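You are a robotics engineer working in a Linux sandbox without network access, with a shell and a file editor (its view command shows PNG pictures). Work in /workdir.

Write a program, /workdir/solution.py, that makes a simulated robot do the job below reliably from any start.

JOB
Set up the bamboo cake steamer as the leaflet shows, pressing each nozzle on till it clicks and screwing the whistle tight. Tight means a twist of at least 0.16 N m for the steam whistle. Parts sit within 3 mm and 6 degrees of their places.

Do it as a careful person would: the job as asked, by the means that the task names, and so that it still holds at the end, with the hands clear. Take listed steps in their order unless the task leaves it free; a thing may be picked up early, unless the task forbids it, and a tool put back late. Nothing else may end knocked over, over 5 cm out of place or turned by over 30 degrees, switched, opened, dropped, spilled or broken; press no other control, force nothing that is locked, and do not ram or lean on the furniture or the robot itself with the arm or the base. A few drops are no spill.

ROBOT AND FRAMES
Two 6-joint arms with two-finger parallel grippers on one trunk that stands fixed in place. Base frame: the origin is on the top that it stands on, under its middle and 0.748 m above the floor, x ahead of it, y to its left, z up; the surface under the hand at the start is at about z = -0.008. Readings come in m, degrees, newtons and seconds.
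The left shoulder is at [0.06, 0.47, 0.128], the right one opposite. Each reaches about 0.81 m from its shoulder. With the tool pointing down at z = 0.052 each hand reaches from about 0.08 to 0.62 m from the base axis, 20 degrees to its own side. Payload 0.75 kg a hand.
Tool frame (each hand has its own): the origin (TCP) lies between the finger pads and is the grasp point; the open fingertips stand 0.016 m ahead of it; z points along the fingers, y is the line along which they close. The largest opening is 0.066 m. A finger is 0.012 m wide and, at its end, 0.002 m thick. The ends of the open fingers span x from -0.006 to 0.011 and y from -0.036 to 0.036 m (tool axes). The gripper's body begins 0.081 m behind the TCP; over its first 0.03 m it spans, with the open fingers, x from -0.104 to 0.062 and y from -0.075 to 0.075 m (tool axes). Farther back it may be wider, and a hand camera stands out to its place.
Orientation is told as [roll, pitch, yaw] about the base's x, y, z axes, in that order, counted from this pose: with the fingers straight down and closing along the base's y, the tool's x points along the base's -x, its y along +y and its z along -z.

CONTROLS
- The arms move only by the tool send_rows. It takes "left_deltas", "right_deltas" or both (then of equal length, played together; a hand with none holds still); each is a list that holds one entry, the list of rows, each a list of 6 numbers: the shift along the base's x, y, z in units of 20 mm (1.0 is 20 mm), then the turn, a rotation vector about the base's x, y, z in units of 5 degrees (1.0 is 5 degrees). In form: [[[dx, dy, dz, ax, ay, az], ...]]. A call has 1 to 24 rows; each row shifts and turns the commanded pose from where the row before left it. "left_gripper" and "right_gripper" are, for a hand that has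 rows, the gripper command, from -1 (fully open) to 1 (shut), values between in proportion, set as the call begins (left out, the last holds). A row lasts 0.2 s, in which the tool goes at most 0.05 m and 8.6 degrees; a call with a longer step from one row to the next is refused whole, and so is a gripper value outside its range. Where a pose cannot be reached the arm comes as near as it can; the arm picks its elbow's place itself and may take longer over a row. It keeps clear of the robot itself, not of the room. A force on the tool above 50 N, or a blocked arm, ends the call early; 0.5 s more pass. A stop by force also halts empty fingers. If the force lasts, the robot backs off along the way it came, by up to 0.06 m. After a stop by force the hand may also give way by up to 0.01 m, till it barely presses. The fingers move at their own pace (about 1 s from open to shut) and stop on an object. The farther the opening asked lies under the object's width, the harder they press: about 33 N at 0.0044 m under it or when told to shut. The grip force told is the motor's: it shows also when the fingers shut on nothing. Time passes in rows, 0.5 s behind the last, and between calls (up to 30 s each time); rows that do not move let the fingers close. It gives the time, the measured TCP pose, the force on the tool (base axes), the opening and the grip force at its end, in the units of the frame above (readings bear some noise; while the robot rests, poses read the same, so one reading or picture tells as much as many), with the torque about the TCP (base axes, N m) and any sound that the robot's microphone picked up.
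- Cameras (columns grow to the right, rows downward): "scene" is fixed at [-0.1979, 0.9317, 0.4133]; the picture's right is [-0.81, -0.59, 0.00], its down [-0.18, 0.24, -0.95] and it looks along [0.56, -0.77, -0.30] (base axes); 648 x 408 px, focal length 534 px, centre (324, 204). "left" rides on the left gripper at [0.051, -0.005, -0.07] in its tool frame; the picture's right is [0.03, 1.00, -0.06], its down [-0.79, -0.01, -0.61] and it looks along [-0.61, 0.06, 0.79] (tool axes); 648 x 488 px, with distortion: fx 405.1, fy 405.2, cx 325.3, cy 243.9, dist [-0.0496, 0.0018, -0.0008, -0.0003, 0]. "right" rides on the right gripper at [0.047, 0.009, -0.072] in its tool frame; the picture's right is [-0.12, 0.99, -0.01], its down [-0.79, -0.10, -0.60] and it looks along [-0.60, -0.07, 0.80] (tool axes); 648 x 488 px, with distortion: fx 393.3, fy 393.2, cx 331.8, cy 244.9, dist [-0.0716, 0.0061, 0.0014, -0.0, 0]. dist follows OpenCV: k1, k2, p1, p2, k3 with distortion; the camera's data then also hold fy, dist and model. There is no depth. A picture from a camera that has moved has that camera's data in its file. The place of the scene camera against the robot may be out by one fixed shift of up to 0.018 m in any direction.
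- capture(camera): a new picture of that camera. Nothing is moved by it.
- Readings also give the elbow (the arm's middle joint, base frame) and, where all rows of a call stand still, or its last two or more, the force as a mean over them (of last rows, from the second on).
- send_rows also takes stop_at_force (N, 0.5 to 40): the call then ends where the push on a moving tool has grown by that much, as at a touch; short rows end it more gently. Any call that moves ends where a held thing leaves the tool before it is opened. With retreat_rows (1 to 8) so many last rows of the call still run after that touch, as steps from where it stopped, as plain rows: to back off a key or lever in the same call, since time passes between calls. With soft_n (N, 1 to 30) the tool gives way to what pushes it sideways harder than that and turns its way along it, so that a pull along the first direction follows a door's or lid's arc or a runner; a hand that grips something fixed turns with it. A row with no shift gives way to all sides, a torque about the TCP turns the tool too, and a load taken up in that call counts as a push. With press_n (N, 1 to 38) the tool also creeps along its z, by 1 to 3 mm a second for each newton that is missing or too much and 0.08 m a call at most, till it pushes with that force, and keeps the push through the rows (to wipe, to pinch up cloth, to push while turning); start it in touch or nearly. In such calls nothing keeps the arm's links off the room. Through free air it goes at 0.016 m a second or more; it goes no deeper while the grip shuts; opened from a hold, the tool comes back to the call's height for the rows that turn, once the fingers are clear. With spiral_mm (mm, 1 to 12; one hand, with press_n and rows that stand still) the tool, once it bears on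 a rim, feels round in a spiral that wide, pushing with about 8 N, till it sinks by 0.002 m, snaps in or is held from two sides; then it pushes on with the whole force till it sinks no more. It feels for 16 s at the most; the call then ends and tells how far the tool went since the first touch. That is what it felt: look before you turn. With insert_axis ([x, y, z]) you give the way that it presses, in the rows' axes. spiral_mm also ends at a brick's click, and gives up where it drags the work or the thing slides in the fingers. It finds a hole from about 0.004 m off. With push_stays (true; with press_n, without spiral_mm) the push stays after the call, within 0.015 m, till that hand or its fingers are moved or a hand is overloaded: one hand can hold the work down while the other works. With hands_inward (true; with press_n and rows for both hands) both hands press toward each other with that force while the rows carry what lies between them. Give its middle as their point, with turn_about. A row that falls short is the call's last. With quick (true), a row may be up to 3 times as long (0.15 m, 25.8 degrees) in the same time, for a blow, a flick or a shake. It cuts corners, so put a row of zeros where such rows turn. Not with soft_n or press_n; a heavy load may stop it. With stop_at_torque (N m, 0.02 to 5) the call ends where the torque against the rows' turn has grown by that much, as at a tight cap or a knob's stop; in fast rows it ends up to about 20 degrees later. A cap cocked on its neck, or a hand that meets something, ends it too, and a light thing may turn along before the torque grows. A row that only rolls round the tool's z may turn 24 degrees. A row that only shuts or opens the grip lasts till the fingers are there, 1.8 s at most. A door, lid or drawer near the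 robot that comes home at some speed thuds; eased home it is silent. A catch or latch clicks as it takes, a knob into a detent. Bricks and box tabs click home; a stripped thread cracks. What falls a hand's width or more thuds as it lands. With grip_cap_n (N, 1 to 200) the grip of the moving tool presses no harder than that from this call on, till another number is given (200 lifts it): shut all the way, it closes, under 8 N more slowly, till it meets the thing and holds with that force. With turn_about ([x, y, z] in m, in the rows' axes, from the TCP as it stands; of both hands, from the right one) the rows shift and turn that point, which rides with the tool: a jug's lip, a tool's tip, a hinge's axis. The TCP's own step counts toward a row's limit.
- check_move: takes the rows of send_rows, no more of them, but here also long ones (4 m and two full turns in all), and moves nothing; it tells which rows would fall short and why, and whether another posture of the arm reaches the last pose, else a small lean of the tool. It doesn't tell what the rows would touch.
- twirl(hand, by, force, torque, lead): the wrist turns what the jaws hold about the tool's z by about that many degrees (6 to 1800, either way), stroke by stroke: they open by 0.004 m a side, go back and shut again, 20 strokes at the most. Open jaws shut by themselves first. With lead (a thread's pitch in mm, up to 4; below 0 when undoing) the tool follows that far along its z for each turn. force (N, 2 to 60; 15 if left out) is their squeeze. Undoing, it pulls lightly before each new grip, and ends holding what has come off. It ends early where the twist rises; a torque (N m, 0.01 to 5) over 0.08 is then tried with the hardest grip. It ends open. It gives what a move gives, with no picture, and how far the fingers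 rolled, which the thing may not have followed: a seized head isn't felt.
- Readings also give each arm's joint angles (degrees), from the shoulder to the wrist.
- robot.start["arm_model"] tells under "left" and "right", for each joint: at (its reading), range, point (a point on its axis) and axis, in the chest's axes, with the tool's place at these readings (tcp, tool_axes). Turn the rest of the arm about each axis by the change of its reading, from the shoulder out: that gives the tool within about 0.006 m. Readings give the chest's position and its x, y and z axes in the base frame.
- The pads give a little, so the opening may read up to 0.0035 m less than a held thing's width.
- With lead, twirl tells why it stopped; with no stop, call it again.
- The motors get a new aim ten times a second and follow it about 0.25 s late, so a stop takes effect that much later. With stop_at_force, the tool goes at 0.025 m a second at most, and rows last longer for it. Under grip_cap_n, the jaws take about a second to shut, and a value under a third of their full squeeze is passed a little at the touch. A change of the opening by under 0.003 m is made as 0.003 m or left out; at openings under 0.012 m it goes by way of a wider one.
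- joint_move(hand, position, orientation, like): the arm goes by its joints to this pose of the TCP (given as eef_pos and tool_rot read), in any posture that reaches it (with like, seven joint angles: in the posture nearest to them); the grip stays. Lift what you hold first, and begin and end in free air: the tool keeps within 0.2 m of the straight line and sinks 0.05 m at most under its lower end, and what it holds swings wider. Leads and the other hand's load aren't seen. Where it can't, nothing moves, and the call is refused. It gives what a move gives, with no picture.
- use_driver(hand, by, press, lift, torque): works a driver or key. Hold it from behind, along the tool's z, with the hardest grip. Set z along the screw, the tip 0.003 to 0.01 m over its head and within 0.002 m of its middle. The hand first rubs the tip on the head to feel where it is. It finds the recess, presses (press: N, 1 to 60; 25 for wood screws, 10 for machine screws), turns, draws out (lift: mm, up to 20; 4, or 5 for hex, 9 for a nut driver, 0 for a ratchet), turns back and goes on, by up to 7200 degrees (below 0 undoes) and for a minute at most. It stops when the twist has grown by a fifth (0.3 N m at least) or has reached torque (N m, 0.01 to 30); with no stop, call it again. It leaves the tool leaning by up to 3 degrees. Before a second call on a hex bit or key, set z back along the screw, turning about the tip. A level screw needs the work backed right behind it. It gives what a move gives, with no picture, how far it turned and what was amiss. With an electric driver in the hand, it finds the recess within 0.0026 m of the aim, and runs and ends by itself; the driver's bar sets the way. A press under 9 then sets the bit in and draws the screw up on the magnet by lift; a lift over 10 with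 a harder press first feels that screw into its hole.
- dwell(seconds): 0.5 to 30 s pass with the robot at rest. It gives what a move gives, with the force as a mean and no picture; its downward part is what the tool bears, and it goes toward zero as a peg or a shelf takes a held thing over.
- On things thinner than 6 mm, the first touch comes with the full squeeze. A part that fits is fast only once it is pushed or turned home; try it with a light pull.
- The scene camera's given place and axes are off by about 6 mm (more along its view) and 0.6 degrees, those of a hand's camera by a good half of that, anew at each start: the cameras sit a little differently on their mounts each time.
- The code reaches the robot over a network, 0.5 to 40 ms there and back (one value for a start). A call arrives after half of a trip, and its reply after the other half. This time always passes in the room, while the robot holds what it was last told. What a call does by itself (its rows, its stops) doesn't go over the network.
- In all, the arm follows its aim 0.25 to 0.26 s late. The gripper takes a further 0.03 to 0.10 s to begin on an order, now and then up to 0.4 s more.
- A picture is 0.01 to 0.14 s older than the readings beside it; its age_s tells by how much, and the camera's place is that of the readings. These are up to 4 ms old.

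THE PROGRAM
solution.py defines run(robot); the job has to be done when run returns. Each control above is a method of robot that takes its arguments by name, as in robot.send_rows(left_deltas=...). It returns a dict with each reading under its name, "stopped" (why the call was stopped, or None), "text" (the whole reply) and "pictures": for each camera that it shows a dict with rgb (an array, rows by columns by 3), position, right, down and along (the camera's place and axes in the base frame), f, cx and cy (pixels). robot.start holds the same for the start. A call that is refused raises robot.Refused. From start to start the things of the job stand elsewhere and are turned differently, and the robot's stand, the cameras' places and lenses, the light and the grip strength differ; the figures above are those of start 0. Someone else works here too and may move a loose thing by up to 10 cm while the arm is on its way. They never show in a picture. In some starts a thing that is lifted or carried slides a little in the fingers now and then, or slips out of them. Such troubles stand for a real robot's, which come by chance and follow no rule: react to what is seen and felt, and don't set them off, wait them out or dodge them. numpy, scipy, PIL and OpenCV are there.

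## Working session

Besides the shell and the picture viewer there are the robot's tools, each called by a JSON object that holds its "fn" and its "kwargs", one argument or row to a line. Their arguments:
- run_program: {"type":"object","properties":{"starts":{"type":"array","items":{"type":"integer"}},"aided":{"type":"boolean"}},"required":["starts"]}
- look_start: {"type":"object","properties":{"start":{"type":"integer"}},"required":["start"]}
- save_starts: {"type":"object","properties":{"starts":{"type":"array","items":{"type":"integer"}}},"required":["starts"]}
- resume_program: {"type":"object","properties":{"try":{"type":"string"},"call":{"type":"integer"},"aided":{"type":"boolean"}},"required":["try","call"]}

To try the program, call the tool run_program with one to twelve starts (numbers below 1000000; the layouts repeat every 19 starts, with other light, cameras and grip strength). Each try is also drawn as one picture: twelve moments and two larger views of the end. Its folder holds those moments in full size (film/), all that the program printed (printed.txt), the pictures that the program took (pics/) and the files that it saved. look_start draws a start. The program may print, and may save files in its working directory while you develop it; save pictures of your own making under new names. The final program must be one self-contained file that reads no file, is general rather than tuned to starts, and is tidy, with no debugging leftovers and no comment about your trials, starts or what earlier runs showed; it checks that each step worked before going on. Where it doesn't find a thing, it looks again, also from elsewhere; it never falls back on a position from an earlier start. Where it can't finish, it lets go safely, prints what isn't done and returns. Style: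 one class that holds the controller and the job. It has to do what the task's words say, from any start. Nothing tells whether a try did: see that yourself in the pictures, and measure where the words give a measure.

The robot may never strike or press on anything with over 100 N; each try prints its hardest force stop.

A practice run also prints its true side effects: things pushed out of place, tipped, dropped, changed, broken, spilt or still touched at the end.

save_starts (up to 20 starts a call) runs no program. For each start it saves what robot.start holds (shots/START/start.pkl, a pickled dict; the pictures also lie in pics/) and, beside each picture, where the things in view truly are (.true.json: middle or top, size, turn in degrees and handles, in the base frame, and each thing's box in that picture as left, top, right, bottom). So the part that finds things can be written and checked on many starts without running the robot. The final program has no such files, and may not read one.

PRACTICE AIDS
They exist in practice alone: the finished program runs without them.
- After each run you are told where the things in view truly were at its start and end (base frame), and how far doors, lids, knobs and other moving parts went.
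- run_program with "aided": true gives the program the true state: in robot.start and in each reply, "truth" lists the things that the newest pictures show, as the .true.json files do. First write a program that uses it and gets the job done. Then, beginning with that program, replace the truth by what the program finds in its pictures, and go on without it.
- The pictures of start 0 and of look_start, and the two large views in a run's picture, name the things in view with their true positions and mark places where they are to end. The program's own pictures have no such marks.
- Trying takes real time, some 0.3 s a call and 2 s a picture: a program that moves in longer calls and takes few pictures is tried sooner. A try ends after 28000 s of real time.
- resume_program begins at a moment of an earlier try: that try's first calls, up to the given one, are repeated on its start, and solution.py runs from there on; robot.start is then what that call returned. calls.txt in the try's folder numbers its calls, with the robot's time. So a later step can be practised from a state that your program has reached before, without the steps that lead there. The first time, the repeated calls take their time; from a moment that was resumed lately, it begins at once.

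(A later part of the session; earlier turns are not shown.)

{"fn": "run_program", "kwargs": {
  "starts": [95,96,97,98,99,100,101,102,104,109,110,112],
  "aided": true
}}

```text
start 95: the program ran to its end; ended at 77 s after 60 calls; force stops 0; side effects: none; picture: runs/007_start95/film.png
truly, at the start (base frame, m): cake boiler middle [0.419, -0.066, 0.036], turned 72.0 degrees; bamboo tube middle [0.463, 0.397, 0.025], turned 150.0 degrees; tube strainer middle [0.195, -0.468, 0.013], turned -14.0 degrees; tube lid middle [0.556, 0.25, 0.006], turned -112.0 degrees; bamboo tube middle [0.229, 0.316, 0.025], turned -1.0 degrees; tube strainer middle [0.263, -0.311, 0.013], turned -42.0 degrees; tube lid middle [0.353, -0.275, 0.006], turned -45.0 degrees; bamboo tube middle [0.325, 0.199, 0.025], turned -71.0 degrees; tube strainer middle [0.287, -0.435, 0.013], turned 30.0 degrees; tube lid middle [0.627, 0.334, 0.006], turned 144.0 degrees; bamboo tube middle [0.335, 0.511, 0.025], turned -152.0 degrees; tube strainer middle [0.123, -0.02, 0.013], turned 17.0 degrees; tube lid middle [0.229, 0.046, 0.006], turned -167.0 degrees; steam nozzle middle [0.195, -0.005, 0.003], turned -177.0 degrees; steam nozzle middle [0.134, -0.243, 0.003], turned 115.0 degrees; steam nozzle middle [0.463, 0.32, 0.003], turned 30.0 degrees
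truly, at the end (base frame, m): cake boiler middle [0.419, -0.066, 0.036], turned 72.0 degrees; bamboo tube middle [0.463, 0.397, 0.025], turned 150.0 degrees; tube strainer middle [0.195, -0.468, 0.013], turned -14.0 degrees; tube lid middle [0.556, 0.25, 0.006], turned -112.0 degrees; bamboo tube middle [0.229, 0.316, 0.025], turned -1.0 degrees; tube strainer middle [0.263, -0.311, 0.013], turned -42.0 degrees; tube lid middle [0.353, -0.275, 0.006], turned -45.0 degrees; bamboo tube middle [0.325, 0.199, 0.025], turned -71.0 degrees; tube strainer middle [0.287, -0.435, 0.013], turned 30.0 degrees; tube lid middle [0.627, 0.334, 0.006], turned 144.0 degrees; bamboo tube middle [0.335, 0.511, 0.025], turned -152.0 degrees; tube strainer middle [0.123, -0.02, 0.013], turned 17.0 degrees; tube lid middle [0.229, 0.046, 0.006], turned -167.0 degrees; steam nozzle middle [0.195, -0.005, 0.003], turned -177.0 degrees; steam nozzle middle [0.134, -0.243, 0.003], turned 115.0 degrees; steam nozzle middle [0.463, 0.32, 0.003], turned 30.0 degrees

start 96: the program ran to its end; ended at 78 s after 60 calls; force stops 0; side effects: none; picture: runs/007_start96/film.png
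truly, at the start (base frame, m): cake boiler middle [0.395, -0.026, 0.044], turned -93.0 degrees; bamboo tube middle [0.638, 0.284, 0.033], turned 55.0 degrees; tube strainer middle [0.283, -0.217, 0.019], turned 63.0 degrees; tube lid middle [0.325, 0.225, 0.011], turned 46.0 degrees; bamboo tube middle [0.264, 0.309, 0.033], turned 157.0 degrees; tube strainer middle [0.151, 0.072, 0.019], turned -143.0 degrees; tube lid middle [0.286, -0.427, 0.011], turned -109.0 degrees; bamboo tube middle [0.339, -0.353, 0.033], turned -107.0 degrees; tube strainer middle [0.454, 0.457, 0.019], turned -155.0 degrees; tube lid middle [0.284, 0.043, 0.011], turned 28.0 degrees; bamboo tube middle [0.268, -0.343, 0.033], turned 106.0 degrees; tube strainer middle [0.55, -0.338, 0.019], turned -65.0 degrees; tube lid middle [0.196, 0.004, 0.011], turned -125.0 degrees; steam nozzle middle [0.23, -0.094, 0.008], turned -73.0 degrees; steam nozzle middle [0.162, -0.218, 0.008], turned -57.0 degrees; steam nozzle middle [0.438, -0.353, 0.008], turned -43.0 degrees
truly, at the end (base frame, m): cake boiler middle [0.395, -0.026, 0.044], turned -93.0 degrees; bamboo tube middle [0.638, 0.284, 0.033], turned 55.0 degrees; tube strainer middle [0.283, -0.217, 0.019], turned 63.0 degrees; tube lid middle [0.325, 0.225, 0.011], turned 46.0 degrees; bamboo tube middle [0.264, 0.309, 0.033], turned 157.0 degrees; tube strainer middle [0.151, 0.072, 0.019], turned -143.0 degrees; tube lid middle [0.286, -0.427, 0.011], turned -109.0 degrees; bamboo tube middle [0.339, -0.353, 0.033], turned -107.0 degrees; tube strainer middle [0.454, 0.457, 0.019], turned -155.0 degrees; tube lid middle [0.284, 0.043, 0.011], turned 28.0 degrees; bamboo tube middle [0.268, -0.343, 0.033], turned 106.0 degrees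; tube strainer middle [0.55, -0.338, 0.019], turned -65.0 degrees; tube lid middle [0.196, 0.004, 0.011], turned -125.0 degrees; steam nozzle middle [0.23, -0.094, 0.008], turned -73.0 degrees; steam nozzle middle [0.162, -0.218, 0.008], turned -57.0 degrees; steam nozzle middle [0.438, -0.353, 0.008], turned -43.0 degrees

start 97: the program ran to its end; ended at 78 s after 60 calls; force stops 0; side effects: none; picture: runs/007_start97/film.png
truly, at the start (base frame, m): cake boiler middle [0.368, 0.02, 0.042], turned -82.0 degrees; bamboo tube middle [0.126, 0.207, 0.031], turned 12.0 degrees; tube strainer middle [0.368, 0.229, 0.019], turned 42.0 degrees; tube lid middle [0.534, -0.464, 0.011], turned -128.0 degrees; bamboo tube middle [0.565, 0.347, 0.031], turned -120.0 degrees; tube strainer middle [0.374, 0.537, 0.019], turned -152.0 degrees; tube lid middle [0.143, -0.112, 0.011], turned 14.0 degrees; bamboo tube middle [0.467, -0.244, 0.031], turned 84.0 degrees; tube strainer middle [0.236, 0.335, 0.019], turned 58.0 degrees; tube lid middle [0.241, 0.012, 0.011], turned 175.0 degrees; bamboo tube middle [0.486, -0.075, 0.031], turned -85.0 degrees; tube strainer middle [0.386, -0.385, 0.019], turned -82.0 degrees; tube lid middle [0.468, -0.32, 0.011], turned -120.0 degrees; steam nozzle middle [0.538, -0.37, 0.008], turned -89.0 degrees; steam nozzle middle [0.268, -0.358, 0.008], turned 77.0 degrees; steam nozzle middle [0.228, 0.228, 0.008], turned 177.0 degrees
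truly, at the end (base frame, m): cake boiler middle [0.368, 0.02, 0.042], turned -82.0 degrees; bamboo tube middle [0.126, 0.207, 0.031], turned 12.0 degrees; tube strainer middle [0.368, 0.229, 0.019], turned 42.0 degrees; tube lid middle [0.534, -0.464, 0.011], turned -128.0 degrees; bamboo tube middle [0.565, 0.347, 0.031], turned -120.0 degrees; tube strainer middle [0.374, 0.537, 0.019], turned -152.0 degrees; tube lid middle [0.143, -0.112, 0.011], turned 14.0 degrees; bamboo tube middle [0.467, -0.244, 0.031], turned 84.0 degrees; tube strainer middle [0.236, 0.335, 0.019], turned 58.0 degrees; tube lid middle [0.241, 0.012, 0.011], turned 175.0 degrees; bamboo tube middle [0.486, -0.075, 0.031], turned -85.0 degrees; tube strainer middle [0.386, -0.385, 0.019], turned -82.0 degrees; tube lid middle [0.468, -0.32, 0.011], turned -120.0 degrees; steam nozzle middle [0.538, -0.37, 0.008], turned -89.0 degrees; steam nozzle middle [0.268, -0.358, 0.008], turned 77.0 degrees; steam nozzle middle [0.228, 0.228, 0.008], turned 177.0 degrees

start 98: the program ran to its end; ended at 77 s after 60 calls; force stops 0; side effects: none; picture: runs/007_start98/film.png
truly, at the start (base frame, m): cake boiler middle [0.321, -0.04, 0.041], turned -103.0 degrees; bamboo tube middle [0.355, 0.391, 0.03], turned 86.0 degrees; tube strainer middle [0.078, -0.144, 0.016], turned -151.0 degrees; tube lid middle [0.356, 0.181, 0.008], turned -24.0 degrees; bamboo tube middle [0.18, 0.003, 0.03], turned -133.0 degrees; tube strainer middle [0.112, 0.308, 0.016], turned -50.0 degrees; tube lid middle [0.18, -0.218, 0.008], turned -91.0 degrees; bamboo tube middle [0.439, -0.347, 0.03], turned 34.0 degrees; tube strainer middle [0.075, 0.114, 0.016], turned 49.0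 degrees; tube lid middle [0.383, -0.249, 0.008], turned -170.0 degrees; bamboo tube middle [0.235, -0.265, 0.03], turned 35.0 degrees; tube strainer middle [0.427, -0.065, 0.016], turned 122.0 degrees; tube lid middle [0.219, 0.346, 0.008], turned 170.0 degrees; steam nozzle middle [0.328, -0.382, 0.005], turned -37.0 degrees; steam nozzle middle [0.19, -0.449, 0.005], turned 94.0 degrees; steam nozzle middle [0.194, -0.121, 0.005], turned -88.0 degrees
truly, at the end (base frame, m): cake boiler middle [0.321, -0.04, 0.041], turned -103.0 degrees; bamboo tube middle [0.355, 0.391, 0.03], turned 86.0 degrees; tube strainer middle [0.078, -0.144, 0.016], turned -151.0 degrees; tube lid middle [0.356, 0.181, 0.008], turned -24.0 degrees; bamboo tube middle [0.18, 0.003, 0.03], turned -133.0 degrees; tube strainer middle [0.112, 0.308, 0.016], turned -50.0 degrees; tube lid middle [0.18, -0.218, 0.008], turned -91.0 degrees; bamboo tube middle [0.439, -0.347, 0.03], turned 34.0 degrees; tube strainer middle [0.075, 0.114, 0.016], turned 49.0 degrees; tube lid middle [0.383, -0.249, 0.008], turned -170.0 degrees; bamboo tube middle [0.235, -0.265, 0.03], turned 35.0 degrees; tube strainer middle [0.427, -0.065, 0.016], turned 122.0 degrees; tube lid middle [0.219, 0.346, 0.008], turned 170.0 degrees; steam nozzle middle [0.328, -0.382, 0.005], turned -37.0 degrees; steam nozzle middle [0.19, -0.449, 0.005], turned 94.0 degrees; steam nozzle middle [0.194, -0.121, 0.005], turned -88.0 degrees

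start 99: the program ran to its end; ended at 78 s after 60 calls; force stops 0; side effects: none; picture: runs/007_start99/film.png
truly, at the start (base frame, m): cake boiler middle [0.404, -0.13, 0.039], turned 88.0 degrees; tube lid middle [0.382, -0.38, 0.009], turned 67.0 degrees; bamboo tube middle [0.201, 0.361, 0.028], turned -49.0 degrees; tube strainer middle [0.282, 0.373, 0.016], turned 164.0 degrees; tube lid middle [0.286, -0.354, 0.009], turned 172.0 degrees; bamboo tube middle [0.363, 0.183, 0.028], turned 137.0 degrees; tube strainer middle [0.279, 0.294, 0.016], turned 97.0 degrees; tube lid middle [0.485, -0.355, 0.009], turned 132.0 degrees; bamboo tube middle [0.602, -0.472, 0.028], turned -47.0 degrees; tube strainer middle [0.652, -0.32, 0.016], turned 146.0 degrees; tube lid middle [0.065, -0.321, 0.009], turned 67.0 degrees; steam nozzle middle [0.477, 0.292, 0.007], turned 161.0 degrees; steam nozzle middle [0.348, -0.512, 0.007], turned 22.0 degrees; steam nozzle middle [0.239, 0.134, 0.007], turned 37.0 degrees; steam nozzle middle [0.122, 0.062, 0.007], turned -139.0 degrees; steam whistle middle [0.536, 0.37, 0.007], turned -169.0 degrees
truly, at the end (base frame, m): cake boiler middle [0.404, -0.13, 0.039], turned 88.0 degrees; bamboo tube middle [0.204, -0.283, 0.028], turned -169.0 degrees; tube lid middle [0.382, -0.38, 0.009], turned 67.0 degrees; bamboo tube middle [0.201, 0.361, 0.028], turned -49.0 degrees; tube strainer middle [0.282, 0.373, 0.016], turned 164.0 degrees; tube lid middle [0.286, -0.354, 0.009], turned 172.0 degrees; bamboo tube middle [0.363, 0.183, 0.028], turned 137.0 degrees; tube strainer middle [0.279, 0.294, 0.016], turned 97.0 degrees; tube lid middle [0.485, -0.355, 0.009], turned 132.0 degrees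; bamboo tube middle [0.602, -0.472, 0.028], turned -47.0 degrees; tube strainer middle [0.652, -0.32, 0.016], turned 146.0 degrees; tube lid middle [0.065, -0.321, 0.009], turned 67.0 degrees; steam nozzle middle [0.477, 0.292, 0.007], turned 161.0 degrees; steam nozzle middle [0.348, -0.512, 0.007], turned 22.0 degrees; steam nozzle middle [0.239, 0.134, 0.007], turned 37.0 degrees; steam nozzle middle [0.122, 0.062, 0.007], turned -139.0 degrees

start 100: the program ran to its end; ended at 78 s after 60 calls; force stops 0; side effects: none; picture: runs/007_start100/film.png
truly, at the start (base frame, m): cake boiler middle [0.316, 0.061, 0.045], turned -93.0 degrees; bamboo tube middle [0.389, 0.303, 0.034], turned 35.0 degrees; tube strainer middle [0.402, -0.005, 0.022], turned 103.0 degrees; tube lid middle [0.198, 0.062, 0.014], turned 176.0 degrees; bamboo tube middle [0.388, -0.277, 0.034], turned 126.0 degrees; tube strainer middle [0.42, 0.063, 0.022], turned 128.0 degrees; bamboo tube middle [0.315, -0.291, 0.034], turned 86.0 degrees; tube strainer middle [0.183, 0.366, 0.022], turned 151.0 degrees; tube lid middle [0.418, -0.21, 0.014], turned 16.0 degrees; bamboo tube middle [0.265, 0.54, 0.034], turned -137.0 degrees; tube strainer middle [0.421, 0.181, 0.022], turned 47.0 degrees; tube lid middle [0.342, 0.408, 0.014], turned -34.0 degrees; steam nozzle middle [0.21, 0.218, 0.012], turned 96.0 degrees; steam nozzle middle [0.227, -0.195, 0.012], turned -70.0 degrees; steam nozzle middle [0.535, -0.15, 0.012], turned -25.0 degrees; steam nozzle middle [0.271, -0.436, 0.012], turned -109.0 degrees
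truly, at the end (base frame, m): cake boiler middle [0.316, 0.061, 0.045], turned -93.0 degrees; bamboo tube middle [0.389, 0.303, 0.034], turned 35.0 degrees; tube lid middle [0.198, 0.062, 0.014], turned 176.0 degrees; bamboo tube middle [0.388, -0.277, 0.034], turned 126.0 degrees; bamboo tube middle [0.315, -0.291, 0.034], turned 86.0 degrees; tube strainer middle [0.183, 0.366, 0.022], turned 151.0 degrees; tube lid middle [0.418, -0.21, 0.014], turned 16.0 degrees; bamboo tube middle [0.265, 0.54, 0.034], turned -137.0 degrees; tube strainer middle [0.421, 0.181, 0.022], turned 47.0 degrees; tube lid middle [0.342, 0.408, 0.014], turned -34.0 degrees; steam nozzle middle [0.21, 0.218, 0.012], turned 96.0 degrees; steam nozzle middle [0.227, -0.195, 0.012], turned -70.0 degrees; steam nozzle middle [0.535, -0.15, 0.012], turned -25.0 degrees; steam nozzle middle [0.271, -0.436, 0.012], turned -109.0 degrees; steam whistle middle [0.158, -0.094, 0.012], turned -104.0 degrees; leaflet middle [0.561, 0.17, 0.13], turned -85.0 degrees

start 101: the program ran to its end; ended at 77 s after 60 calls; force stops 0; side effects: none; picture: runs/007_start101/film.png
truly, at the start (base frame, m): cake boiler middle [0.361, 0.022, 0.036], turned -104.0 degrees; bamboo tube middle [0.485, 0.395, 0.025], turned -147.0 degrees; tube strainer middle [0.209, 0.243, 0.013], turned 141.0 degrees; bamboo tube middle [0.395, 0.297, 0.025], turned 12.0 degrees; tube strainer middle [0.604, 0.258, 0.013], turned -104.0 degrees; tube lid middle [0.457, -0.15, 0.005], turned 16.0 degrees; bamboo tube middle [0.64, 0.329, 0.025], turned 74.0 degrees; tube strainer middle [0.267, 0.119, 0.013], turned -39.0 degrees; tube lid middle [0.17, -0.348, 0.005], turned 171.0 degrees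; bamboo tube middle [0.4, -0.383, 0.025], turned 9.0 degrees; tube strainer middle [0.152, -0.09, 0.013], turned 79.0 degrees; tube lid middle [0.179, -0.249, 0.005], turned 35.0 degrees; steam nozzle middle [0.165, 0.086, 0.002], turned -129.0 degrees; steam nozzle middle [0.503, 0.285, 0.002], turned -143.0 degrees; steam nozzle middle [0.243, -0.033, 0.002], turned -90.0 degrees; steam nozzle middle [0.136, -0.157, 0.002], turned -168.0 degrees
truly, at the end (base frame, m): cake boiler middle [0.361, 0.022, 0.036], turned -104.0 degrees; bamboo tube middle [0.485, 0.395, 0.025], turned -147.0 degrees; tube strainer middle [0.209, 0.243, 0.013], turned 141.0 degrees; tube lid middle [0.491, -0.293, 0.005], turned 174.0 degrees; bamboo tube middle [0.395, 0.297, 0.025], turned 12.0 degrees; tube strainer middle [0.604, 0.258, 0.013], turned -104.0 degrees; tube lid middle [0.457, -0.15, 0.005], turned 16.0 degrees; bamboo tube middle [0.64, 0.329, 0.025], turned 74.0 degrees; tube strainer middle [0.267, 0.119, 0.013], turned -39.0 degrees; tube lid middle [0.17, -0.348, 0.005], turned 171.0 degrees; bamboo tube middle [0.4, -0.383, 0.025], turned 9.0 degrees; tube strainer middle [0.152, -0.09, 0.013], turned 79.0 degrees; tube lid middle [0.179, -0.249, 0.005], turned 35.0 degrees; steam nozzle middle [0.165, 0.086, 0.002], turned -129.0 degrees; steam nozzle middle [0.503, 0.285, 0.002], turned -143.0 degrees; steam nozzle middle [0.243, -0.033, 0.002], turned -90.0 degrees

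start 102: the program ran to its end; ended at 79 s after 60 calls; force stops 0; side effects: none; picture: runs/007_start102/film.png
truly, at the start (base frame, m): cake boiler middle [0.316, 0.076, 0.035], turned -90.0 degrees; bamboo tube middle [0.295, -0.448, 0.024], turned 22.0 degrees; tube strainer middle [0.323, 0.377, 0.012], turned 176.0 degrees; tube lid middle [0.155, -0.022, 0.005], turned 5.0 degrees; bamboo tube middle [0.443, 0.489, 0.024], turned 88.0 degrees; tube strainer middle [0.442, 0.296, 0.012], turned -10.0 degrees; tube lid middle [0.232, 0.348, 0.005], turned 100.0 degrees; bamboo tube middle [0.339, -0.182, 0.024], turned -18.0 degrees; tube strainer middle [0.487, 0.358, 0.012], turned 66.0 degrees; tube lid middle [0.391, -0.373, 0.005], turned 123.0 degrees; bamboo tube middle [0.606, 0.343, 0.024], turned -20.0 degrees; tube strainer middle [0.188, 0.276, 0.012], turned 4.0 degrees; tube lid middle [0.418, 0.041, 0.005], turned -106.0 degrees; steam nozzle middle [0.233, -0.263, 0.003], turned 70.0 degrees; steam nozzle middle [0.21, -0.208, 0.003], turned -130.0 degrees; steam nozzle middle [0.097, -0.089, 0.003], turned 140.0 degrees
truly, at the end (base frame, m): cake boiler middle [0.316, 0.076, 0.035], turned -90.0 degrees; bamboo tube middle [0.295, -0.448, 0.024], turned 22.0 degrees; tube strainer middle [0.323, 0.377, 0.012], turned 176.0 degrees; tube lid middle [0.155, -0.022, 0.005], turned 5.0 degrees; bamboo tube middle [0.443, 0.489, 0.024], turned 88.0 degrees; tube strainer middle [0.442, 0.296, 0.012], turned -10.0 degrees; tube lid middle [0.232, 0.348, 0.005], turned 100.0 degrees; bamboo tube middle [0.339, -0.182, 0.024], turned -18.0 degrees; tube strainer middle [0.487, 0.358, 0.012], turned 66.0 degrees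; tube lid middle [0.391, -0.373, 0.005], turned 123.0 degrees; bamboo tube middle [0.606, 0.343, 0.024], turned -20.0 degrees; tube strainer middle [0.188, 0.276, 0.012], turned 4.0 degrees; tube lid middle [0.418, 0.041, 0.005], turned -106.0 degrees; steam nozzle middle [0.233, -0.263, 0.003], turned 70.0 degrees; steam nozzle middle [0.21, -0.208, 0.003], turned -130.0 degrees; steam nozzle middle [0.097, -0.089, 0.003], turned 140.0 degrees

start 104: the program ran to its end; ended at 78 s after 60 calls; force stops 0; side effects: none; picture: runs/007_start104/film.png
truly, at the start (base frame, m): cake boiler middle [0.315, 0.056, 0.036], turned -76.0 degrees; bamboo tube middle [0.354, 0.35, 0.025], turned 82.0 degrees; tube strainer middle [0.13, 0.144, 0.012], turned 31.0 degrees; tube lid middle [0.214, 0.435, 0.004], turned -137.0 degrees; bamboo tube middle [0.424, -0.22, 0.025], turned -116.0 degrees; tube strainer middle [0.095, 0.18, 0.012], turned -139.0 degrees; tube lid middle [0.333, -0.3, 0.004], turned -171.0 degrees; bamboo tube middle [0.489, 0.349, 0.025], turned 45.0 degrees; tube strainer middle [0.262, -0.146, 0.012], turned 91.0 degrees; tube lid middle [0.173, 0.585, 0.004], turned -26.0 degrees; bamboo tube middle [0.226, -0.336, 0.025], turned 74.0 degrees; tube strainer middle [0.42, 0.045, 0.012], turned 128.0 degrees; tube lid middle [0.431, -0.147, 0.004], turned -104.0 degrees; steam nozzle middle [0.344, -0.408, 0.002], turned 56.0 degrees; steam nozzle middle [0.424, 0.469, 0.002], turned -61.0 degrees; steam nozzle middle [0.177, -0.242, 0.002], turned 0.0 degrees
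truly, at the end (base frame, m): cake boiler middle [0.315, 0.056, 0.036], turned -76.0 degrees; bamboo tube middle [0.354, 0.35, 0.025], turned 82.0 degrees; tube strainer middle [0.13, 0.144, 0.012], turned 31.0 degrees; tube lid middle [0.214, 0.435, 0.004], turned -137.0 degrees; bamboo tube middle [0.424, -0.22, 0.025], turned -116.0 degrees; tube strainer middle [0.095, 0.18, 0.012], turned -139.0 degrees; tube lid middle [0.333, -0.3, 0.004], turned -171.0 degrees; bamboo tube middle [0.489, 0.349, 0.025], turned 45.0 degrees; tube strainer middle [0.262, -0.146, 0.012], turned 91.0 degrees; tube lid middle [0.173, 0.585, 0.004], turned -26.0 degrees; bamboo tube middle [0.226, -0.336, 0.025], turned 74.0 degrees; tube strainer middle [0.42, 0.045, 0.012], turned 128.0 degrees; steam nozzle middle [0.344, -0.408, 0.002], turned 56.0 degrees; steam nozzle middle [0.424, 0.469, 0.002], turned -61.0 degrees; steam nozzle middle [0.177, -0.242, 0.002], turned 0.0 degrees; steam nozzle middle [0.134, 0.049, 0.002], turned -73.0 degrees

start 109: the program ran to its end; ended at 75 s after 60 calls; force stops 0; side effects: none; picture: runs/007_start109/film.png
truly, at the start (base frame, m): cake boiler middle [0.184, 0.156, 0.034], turned 11.0 degrees; bamboo tube middle [0.313, -0.382, 0.024], turned 112.0 degrees; tube strainer middle [0.247, -0.093, 0.011], turned 55.0 degrees; tube lid middle [0.266, 0.575, 0.004], turned -127.0 degrees; bamboo tube middle [0.43, 0.479, 0.024], turned -175.0 degrees; tube strainer middle [-0.009, -0.327, 0.011], turned 161.0 degrees; tube lid middle [0.201, -0.412, 0.004], turned -164.0 degrees; bamboo tube middle [0.378, 0.376, 0.024], turned 63.0 degrees; tube strainer middle [0.371, -0.305, 0.011], turned -107.0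 degrees; tube lid middle [0.125, -0.217, 0.004], turned 7.0 degrees; bamboo tube middle [0.324, 0.453, 0.024], turned 2.0 degrees; tube strainer middle [0.119, 0.287, 0.011], turned 157.0 degrees; tube lid middle [0.126, -0.082, 0.004], turned -116.0 degrees; steam nozzle middle [0.155, 0.339, 0.002], turned -79.0 degrees; steam nozzle middle [-0.087, -0.055, 0.002], turned 54.0 degrees; steam nozzle middle [0.24, -0.042, 0.002], turned 176.0 degrees
truly, at the end (base frame, m): cake boiler middle [0.184, 0.156, 0.034], turned 11.0 degrees; bamboo tube middle [0.313, -0.382, 0.024], turned 112.0 degrees; tube strainer middle [0.247, -0.093, 0.011], turned 55.0 degrees; tube lid middle [0.266, 0.575, 0.004], turned -127.0 degrees; bamboo tube middle [0.43, 0.479, 0.024], turned -175.0 degrees; tube strainer middle [-0.009, -0.327, 0.011], turned 161.0 degrees; tube lid middle [0.201, -0.412, 0.004], turned -164.0 degrees; bamboo tube middle [0.378, 0.376, 0.024], turned 63.0 degrees; tube strainer middle [0.371, -0.305, 0.011], turned -107.0 degrees; tube lid middle [0.125, -0.217, 0.004], turned 7.0 degrees; bamboo tube middle [0.324, 0.453, 0.024], turned 2.0 degrees; tube strainer middle [0.119, 0.287, 0.011], turned 157.0 degrees; tube lid middle [0.126, -0.082, 0.004], turned -116.0 degrees; steam nozzle middle [0.155, 0.339, 0.002], turned -79.0 degrees; steam nozzle middle [-0.087, -0.055, 0.002], turned 54.0 degrees; steam nozzle middle [0.24, -0.042, 0.002], turned 176.0 degrees
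STOP stopped in row 7 (right hand): the arm was blocked (hand on something outside); the commanded pose is now the measured one

start 110: the program ran to its end; ended at 76 s after 60 calls; force stops 0; side effects: none; picture: runs/007_start110/film.png
truly, at the start (base frame, m): cake boiler middle [0.238, 0.068, 0.041], turned -12.0 degrees; bamboo tube middle [0.417, 0.375, 0.031], turned -86.0 degrees; tube strainer middle [0.147, -0.17, 0.019], turned 36.0 degrees; tube lid middle [0.683, -0.094, 0.011], turned 96.0 degrees; bamboo tube middle [0.352, -0.171, 0.031], turned 170.0 degrees; tube strainer middle [0.392, -0.094, 0.019], turned -169.0 degrees; tube lid middle [0.228, 0.318, 0.011], turned -132.0 degrees; bamboo tube middle [0.258, 0.397, 0.031], turned -86.0 degrees; tube strainer middle [0.427, 0.532, 0.019], turned -155.0 degrees; tube lid middle [0.25, 0.565, 0.011], turned 66.0 degrees; bamboo tube middle [0.327, 0.45, 0.031], turned -157.0 degrees; tube strainer middle [0.58, -0.299, 0.019], turned 180.0 degrees; tube lid middle [0.348, 0.292, 0.011], turned -107.0 degrees; steam nozzle middle [0.41, -0.221, 0.009], turned 65.0 degrees; steam nozzle middle [0.31, -0.401, 0.009], turned 134.0 degrees; steam whistle middle [0.56, -0.139, 0.009], turned -34.0 degrees
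truly, at the end (base frame, m): cake boiler middle [0.238, 0.068, 0.041], turned -12.0 degrees; bamboo tube middle [0.417, 0.375, 0.031], turned -86.0 degrees; tube strainer middle [0.147, -0.17, 0.019], turned 36.0 degrees; tube lid middle [0.683, -0.094, 0.011], turned 96.0 degrees; bamboo tube middle [0.352, -0.171, 0.031], turned 170.0 degrees; tube lid middle [0.228, 0.318, 0.011], turned -132.0 degrees; bamboo tube middle [0.258, 0.397, 0.031], turned -86.0 degrees; tube strainer middle [0.427, 0.532, 0.019], turned -155.0 degrees; tube lid middle [0.25, 0.565, 0.011], turned 66.0 degrees; bamboo tube middle [0.327, 0.45, 0.031], turned -157.0 degrees; tube strainer middle [0.58, -0.299, 0.019], turned 180.0 degrees; tube lid middle [0.348, 0.292, 0.011], turned -107.0 degrees; steam nozzle middle [0.41, -0.221, 0.009], turned 65.0 degrees; steam nozzle middle [0.298, -0.071, 0.009], turned -27.0 degrees; steam nozzle middle [0.31, -0.401, 0.009], turned 134.0 degrees; steam whistle middle [0.56, -0.139, 0.009], turned -34.0 degrees

start 112: the program ran to its end; ended at 78 s after 60 calls; force stops 0; side effects: none; picture: runs/007_start112/film.png
truly, at the start (base frame, m): cake boiler middle [0.315, -0.144, 0.04], turned 17.0 degrees; bamboo tube middle [0.463, -0.248, 0.03], turned -167.0 degrees; tube strainer middle [0.212, 0.095, 0.018], turned -175.0 degrees; tube lid middle [0.611, -0.351, 0.01], turned -129.0 degrees; bamboo tube middle [0.336, 0.222, 0.03], turned 0.0 degrees; tube strainer middle [0.163, 0.364, 0.018], turned 63.0 degrees; bamboo tube middle [0.461, 0.245, 0.03], turned 5.0 degrees; tube strainer middle [0.244, 0.365, 0.018], turned 55.0 degrees; tube lid middle [0.427, -0.434, 0.01], turned -38.0 degrees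; tube lid middle [0.39, 0.057, 0.01], turned 118.0 degrees; steam nozzle middle [0.208, -0.286, 0.008], turned 16.0 degrees; steam nozzle middle [0.369, -0.289, 0.008], turned -109.0 degrees; steam nozzle middle [0.304, -0.336, 0.008], turned -66.0 degrees; steam nozzle middle [0.369, -0.474, 0.008], turned -154.0 degrees; steam whistle middle [0.194, -0.393, 0.008], turned 84.0 degrees; leaflet middle [0.633, -0.05, 0.131], turned -91.0 degrees
truly, at the end (base frame, m): cake boiler middle [0.315, -0.144, 0.04], turned 17.0 degrees; bamboo tube middle [0.463, -0.248, 0.03], turned -167.0 degrees; tube strainer middle [0.212, 0.095, 0.018], turned -175.0 degrees; tube lid middle [0.611, -0.351, 0.01], turned -129.0 degrees; bamboo tube middle [0.336, 0.222, 0.03], turned 0.0 degrees; tube strainer middle [0.163, 0.364, 0.018], turned 63.0 degrees; tube lid middle [0.524, 0.382, 0.01], turned 29.0 degrees; bamboo tube middle [0.461, 0.245, 0.03], turned 5.0 degrees; tube strainer middle [0.244, 0.365, 0.018], turned 55.0 degrees; tube lid middle [0.427, -0.434, 0.01], turned -38.0 degrees; bamboo tube middle [0.134, -0.324, 0.03], turned -124.0 degrees; tube lid middle [0.39, 0.057, 0.01], turned 118.0 degrees; steam nozzle middle [0.208, -0.286, 0.008], turned 16.0 degrees; steam nozzle middle [0.369, -0.289, 0.008], turned -109.0 degrees; steam nozzle middle [0.304, -0.336, 0.008], turned -66.0 degrees; steam nozzle middle [0.369, -0.474, 0.008], turned -154.0 degrees
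```

```bash
cd /workdir && ls -la . my runs | head -80 && wc -l my/*.py
```

```text
.:
total 40
drwxr-xr-x  7 agent agent 4096 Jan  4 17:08 .
drwxr-xr-x 22 root  root  4096 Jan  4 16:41 ..
drwxr-xr-x  2 agent agent 4096 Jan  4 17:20 my
drwxr-xr-x  2 agent agent 4096 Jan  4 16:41 pics
drwxr-xr-x 22 agent agent 4096 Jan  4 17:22 runs
drwxr-xr-x 22 agent agent 4096 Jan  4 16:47 shots
-rw-r--r--  1 agent agent 4686 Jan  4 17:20 solution.py
drwxr-xr-x  3 agent agent 4096 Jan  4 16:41 start0

my:
total 14432
drwxr-xr-x 2 agent agent    4096 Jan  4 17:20 .
drwxr-xr-x 7 agent agent    4096 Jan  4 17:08 ..
-rw-r--r-- 1 agent agent 2261499 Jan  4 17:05 all.pkl
-rw-r--r-- 1 agent agent    2842 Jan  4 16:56 e2.py
-rw-r--r-- 1 agent agent    1158 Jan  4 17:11 e3.py
-rw-r--r-- 1 agent agent    1270 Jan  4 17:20 e4.py
-rw-r--r-- 1 agent agent    2958 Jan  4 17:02 fing.py
-rw-r--r-- 1 agent agent    1131 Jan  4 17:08 fr.py
-rw-r--r-- 1 agent agent     622 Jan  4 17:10 fr2.py
-rw-r--r-- 1 agent agent  472269 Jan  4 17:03 id1.pkl
-rw-r--r-- 1 agent agent    2999 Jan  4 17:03 id1.py
-rw-r--r-- 1 agent agent  471592 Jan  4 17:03 id12.pkl
-rw-r--r-- 1 agent agent    2689 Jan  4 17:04 id2.py
-rw-r--r-- 1 agent agent     433 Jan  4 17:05 id3.py
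-rw-r--r-- 1 agent agent  483346 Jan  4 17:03 id4.pkl
-rw-r--r-- 1 agent agent     854 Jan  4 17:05 id4.py
-rw-r--r-- 1 agent agent    5255 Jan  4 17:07 id5.py
-rw-r--r-- 1 agent agent  477789 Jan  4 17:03 id8.pkl
-rw-r--r-- 1 agent agent    3416 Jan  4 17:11 kin.py
-rw-r--r-- 1 agent agent  104492 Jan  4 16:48 lay.png
-rw-r--r-- 1 agent agent     530 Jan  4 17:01 load.py
-rw-r--r-- 1 agent agent     904 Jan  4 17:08 plot.py
-rw-r--r-- 1 agent agent 1602330 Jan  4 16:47 scenes0.png
-rw-r--r-- 1 agent agent 1573534 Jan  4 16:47 scenes12.png
-rw-r--r-- 1 agent agent 1472386 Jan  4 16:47 scenes16.png
-rw-r--r-- 1 agent agent 1593946 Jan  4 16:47 scenes4.png
-rw-r--r-- 1 agent agent 1506571 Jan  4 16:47 scenes8.png
-rw-r--r-- 1 agent agent    5686 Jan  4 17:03 shape.py
-rw-r--r-- 1 agent agent    1671 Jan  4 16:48 tab.py
-rw-r--r-- 1 agent agent    2621 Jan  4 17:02 vis.py
-rw-r--r-- 1 agent agent  514340 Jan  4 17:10 z.png
-rw-r--r-- 1 agent agent 2122321 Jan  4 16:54 z2.png

runs:
total 88
drwxr-xr-x 22 agent agent 4096 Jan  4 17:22 .
drwxr-xr-x  7 agent agent 4096 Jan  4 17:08 ..
drwxr-xr-x  3 agent agent 4096 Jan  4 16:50 002_start3
drwxr-xr-x  4 agent agent 4096 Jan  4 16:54 003_start3
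drwxr-xr-x  4 agent agent 4096 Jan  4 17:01 004_start1
drwxr-xr-x  4 agent agent 4096 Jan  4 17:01 004_start12
drwxr-xr-x  4 agent agent 4096 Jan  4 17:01 004_start4
drwxr-xr-x  4 agent agent 4096 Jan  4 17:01 004_start8
drwxr-xr-x  4 agent agent 4096 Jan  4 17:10 005_start1
drwxr-xr-x  4 agent agent 4096 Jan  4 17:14 006_start1
drwxr-xr-x  4 agent agent 4096 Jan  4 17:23 007_start100
drwxr-xr-x  4 agent agent 4096 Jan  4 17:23 007_start101
drwxr-xr-x  4 agent agent 4096 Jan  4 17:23 007_start102
drwxr-xr-x  4 agent agent 4096 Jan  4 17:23 007_start104
drwxr-xr-x  4 agent agent 4096 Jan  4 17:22 007_start109
drwxr-xr-x  4 agent agent 4096 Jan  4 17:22 007_start110
drwxr-xr-x  4 agent agent 4096 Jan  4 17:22 007_start112
drwxr-xr-x  4 agent agent 4096 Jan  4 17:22 007_start95
drwxr-xr-x  4 agent agent 4096 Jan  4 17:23 007_start96
drwxr-xr-x  4 agent agent 4096 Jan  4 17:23 007_start97
drwxr-xr-x  4 agent agent 4096 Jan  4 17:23 007_start98
drwxr-xr-x  4 agent agent 4096 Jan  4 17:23 007_start99
   51 my/e2.py
   19 my/e3.py
   23 my/e4.py
   54 my/fing.py
   20 my/fr.py
   12 my/fr2.py
   39 my/id1.py
   50 my/id2.py
   10 my/id3.py
   15 my/id4.py
   81 my/id5.py
   61 my/kin.py
   11 my/load.py
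   14 my/plot.py
   81 my/shape.py
   30 my/tab.py
   45 my/vis.py
  616 total
```

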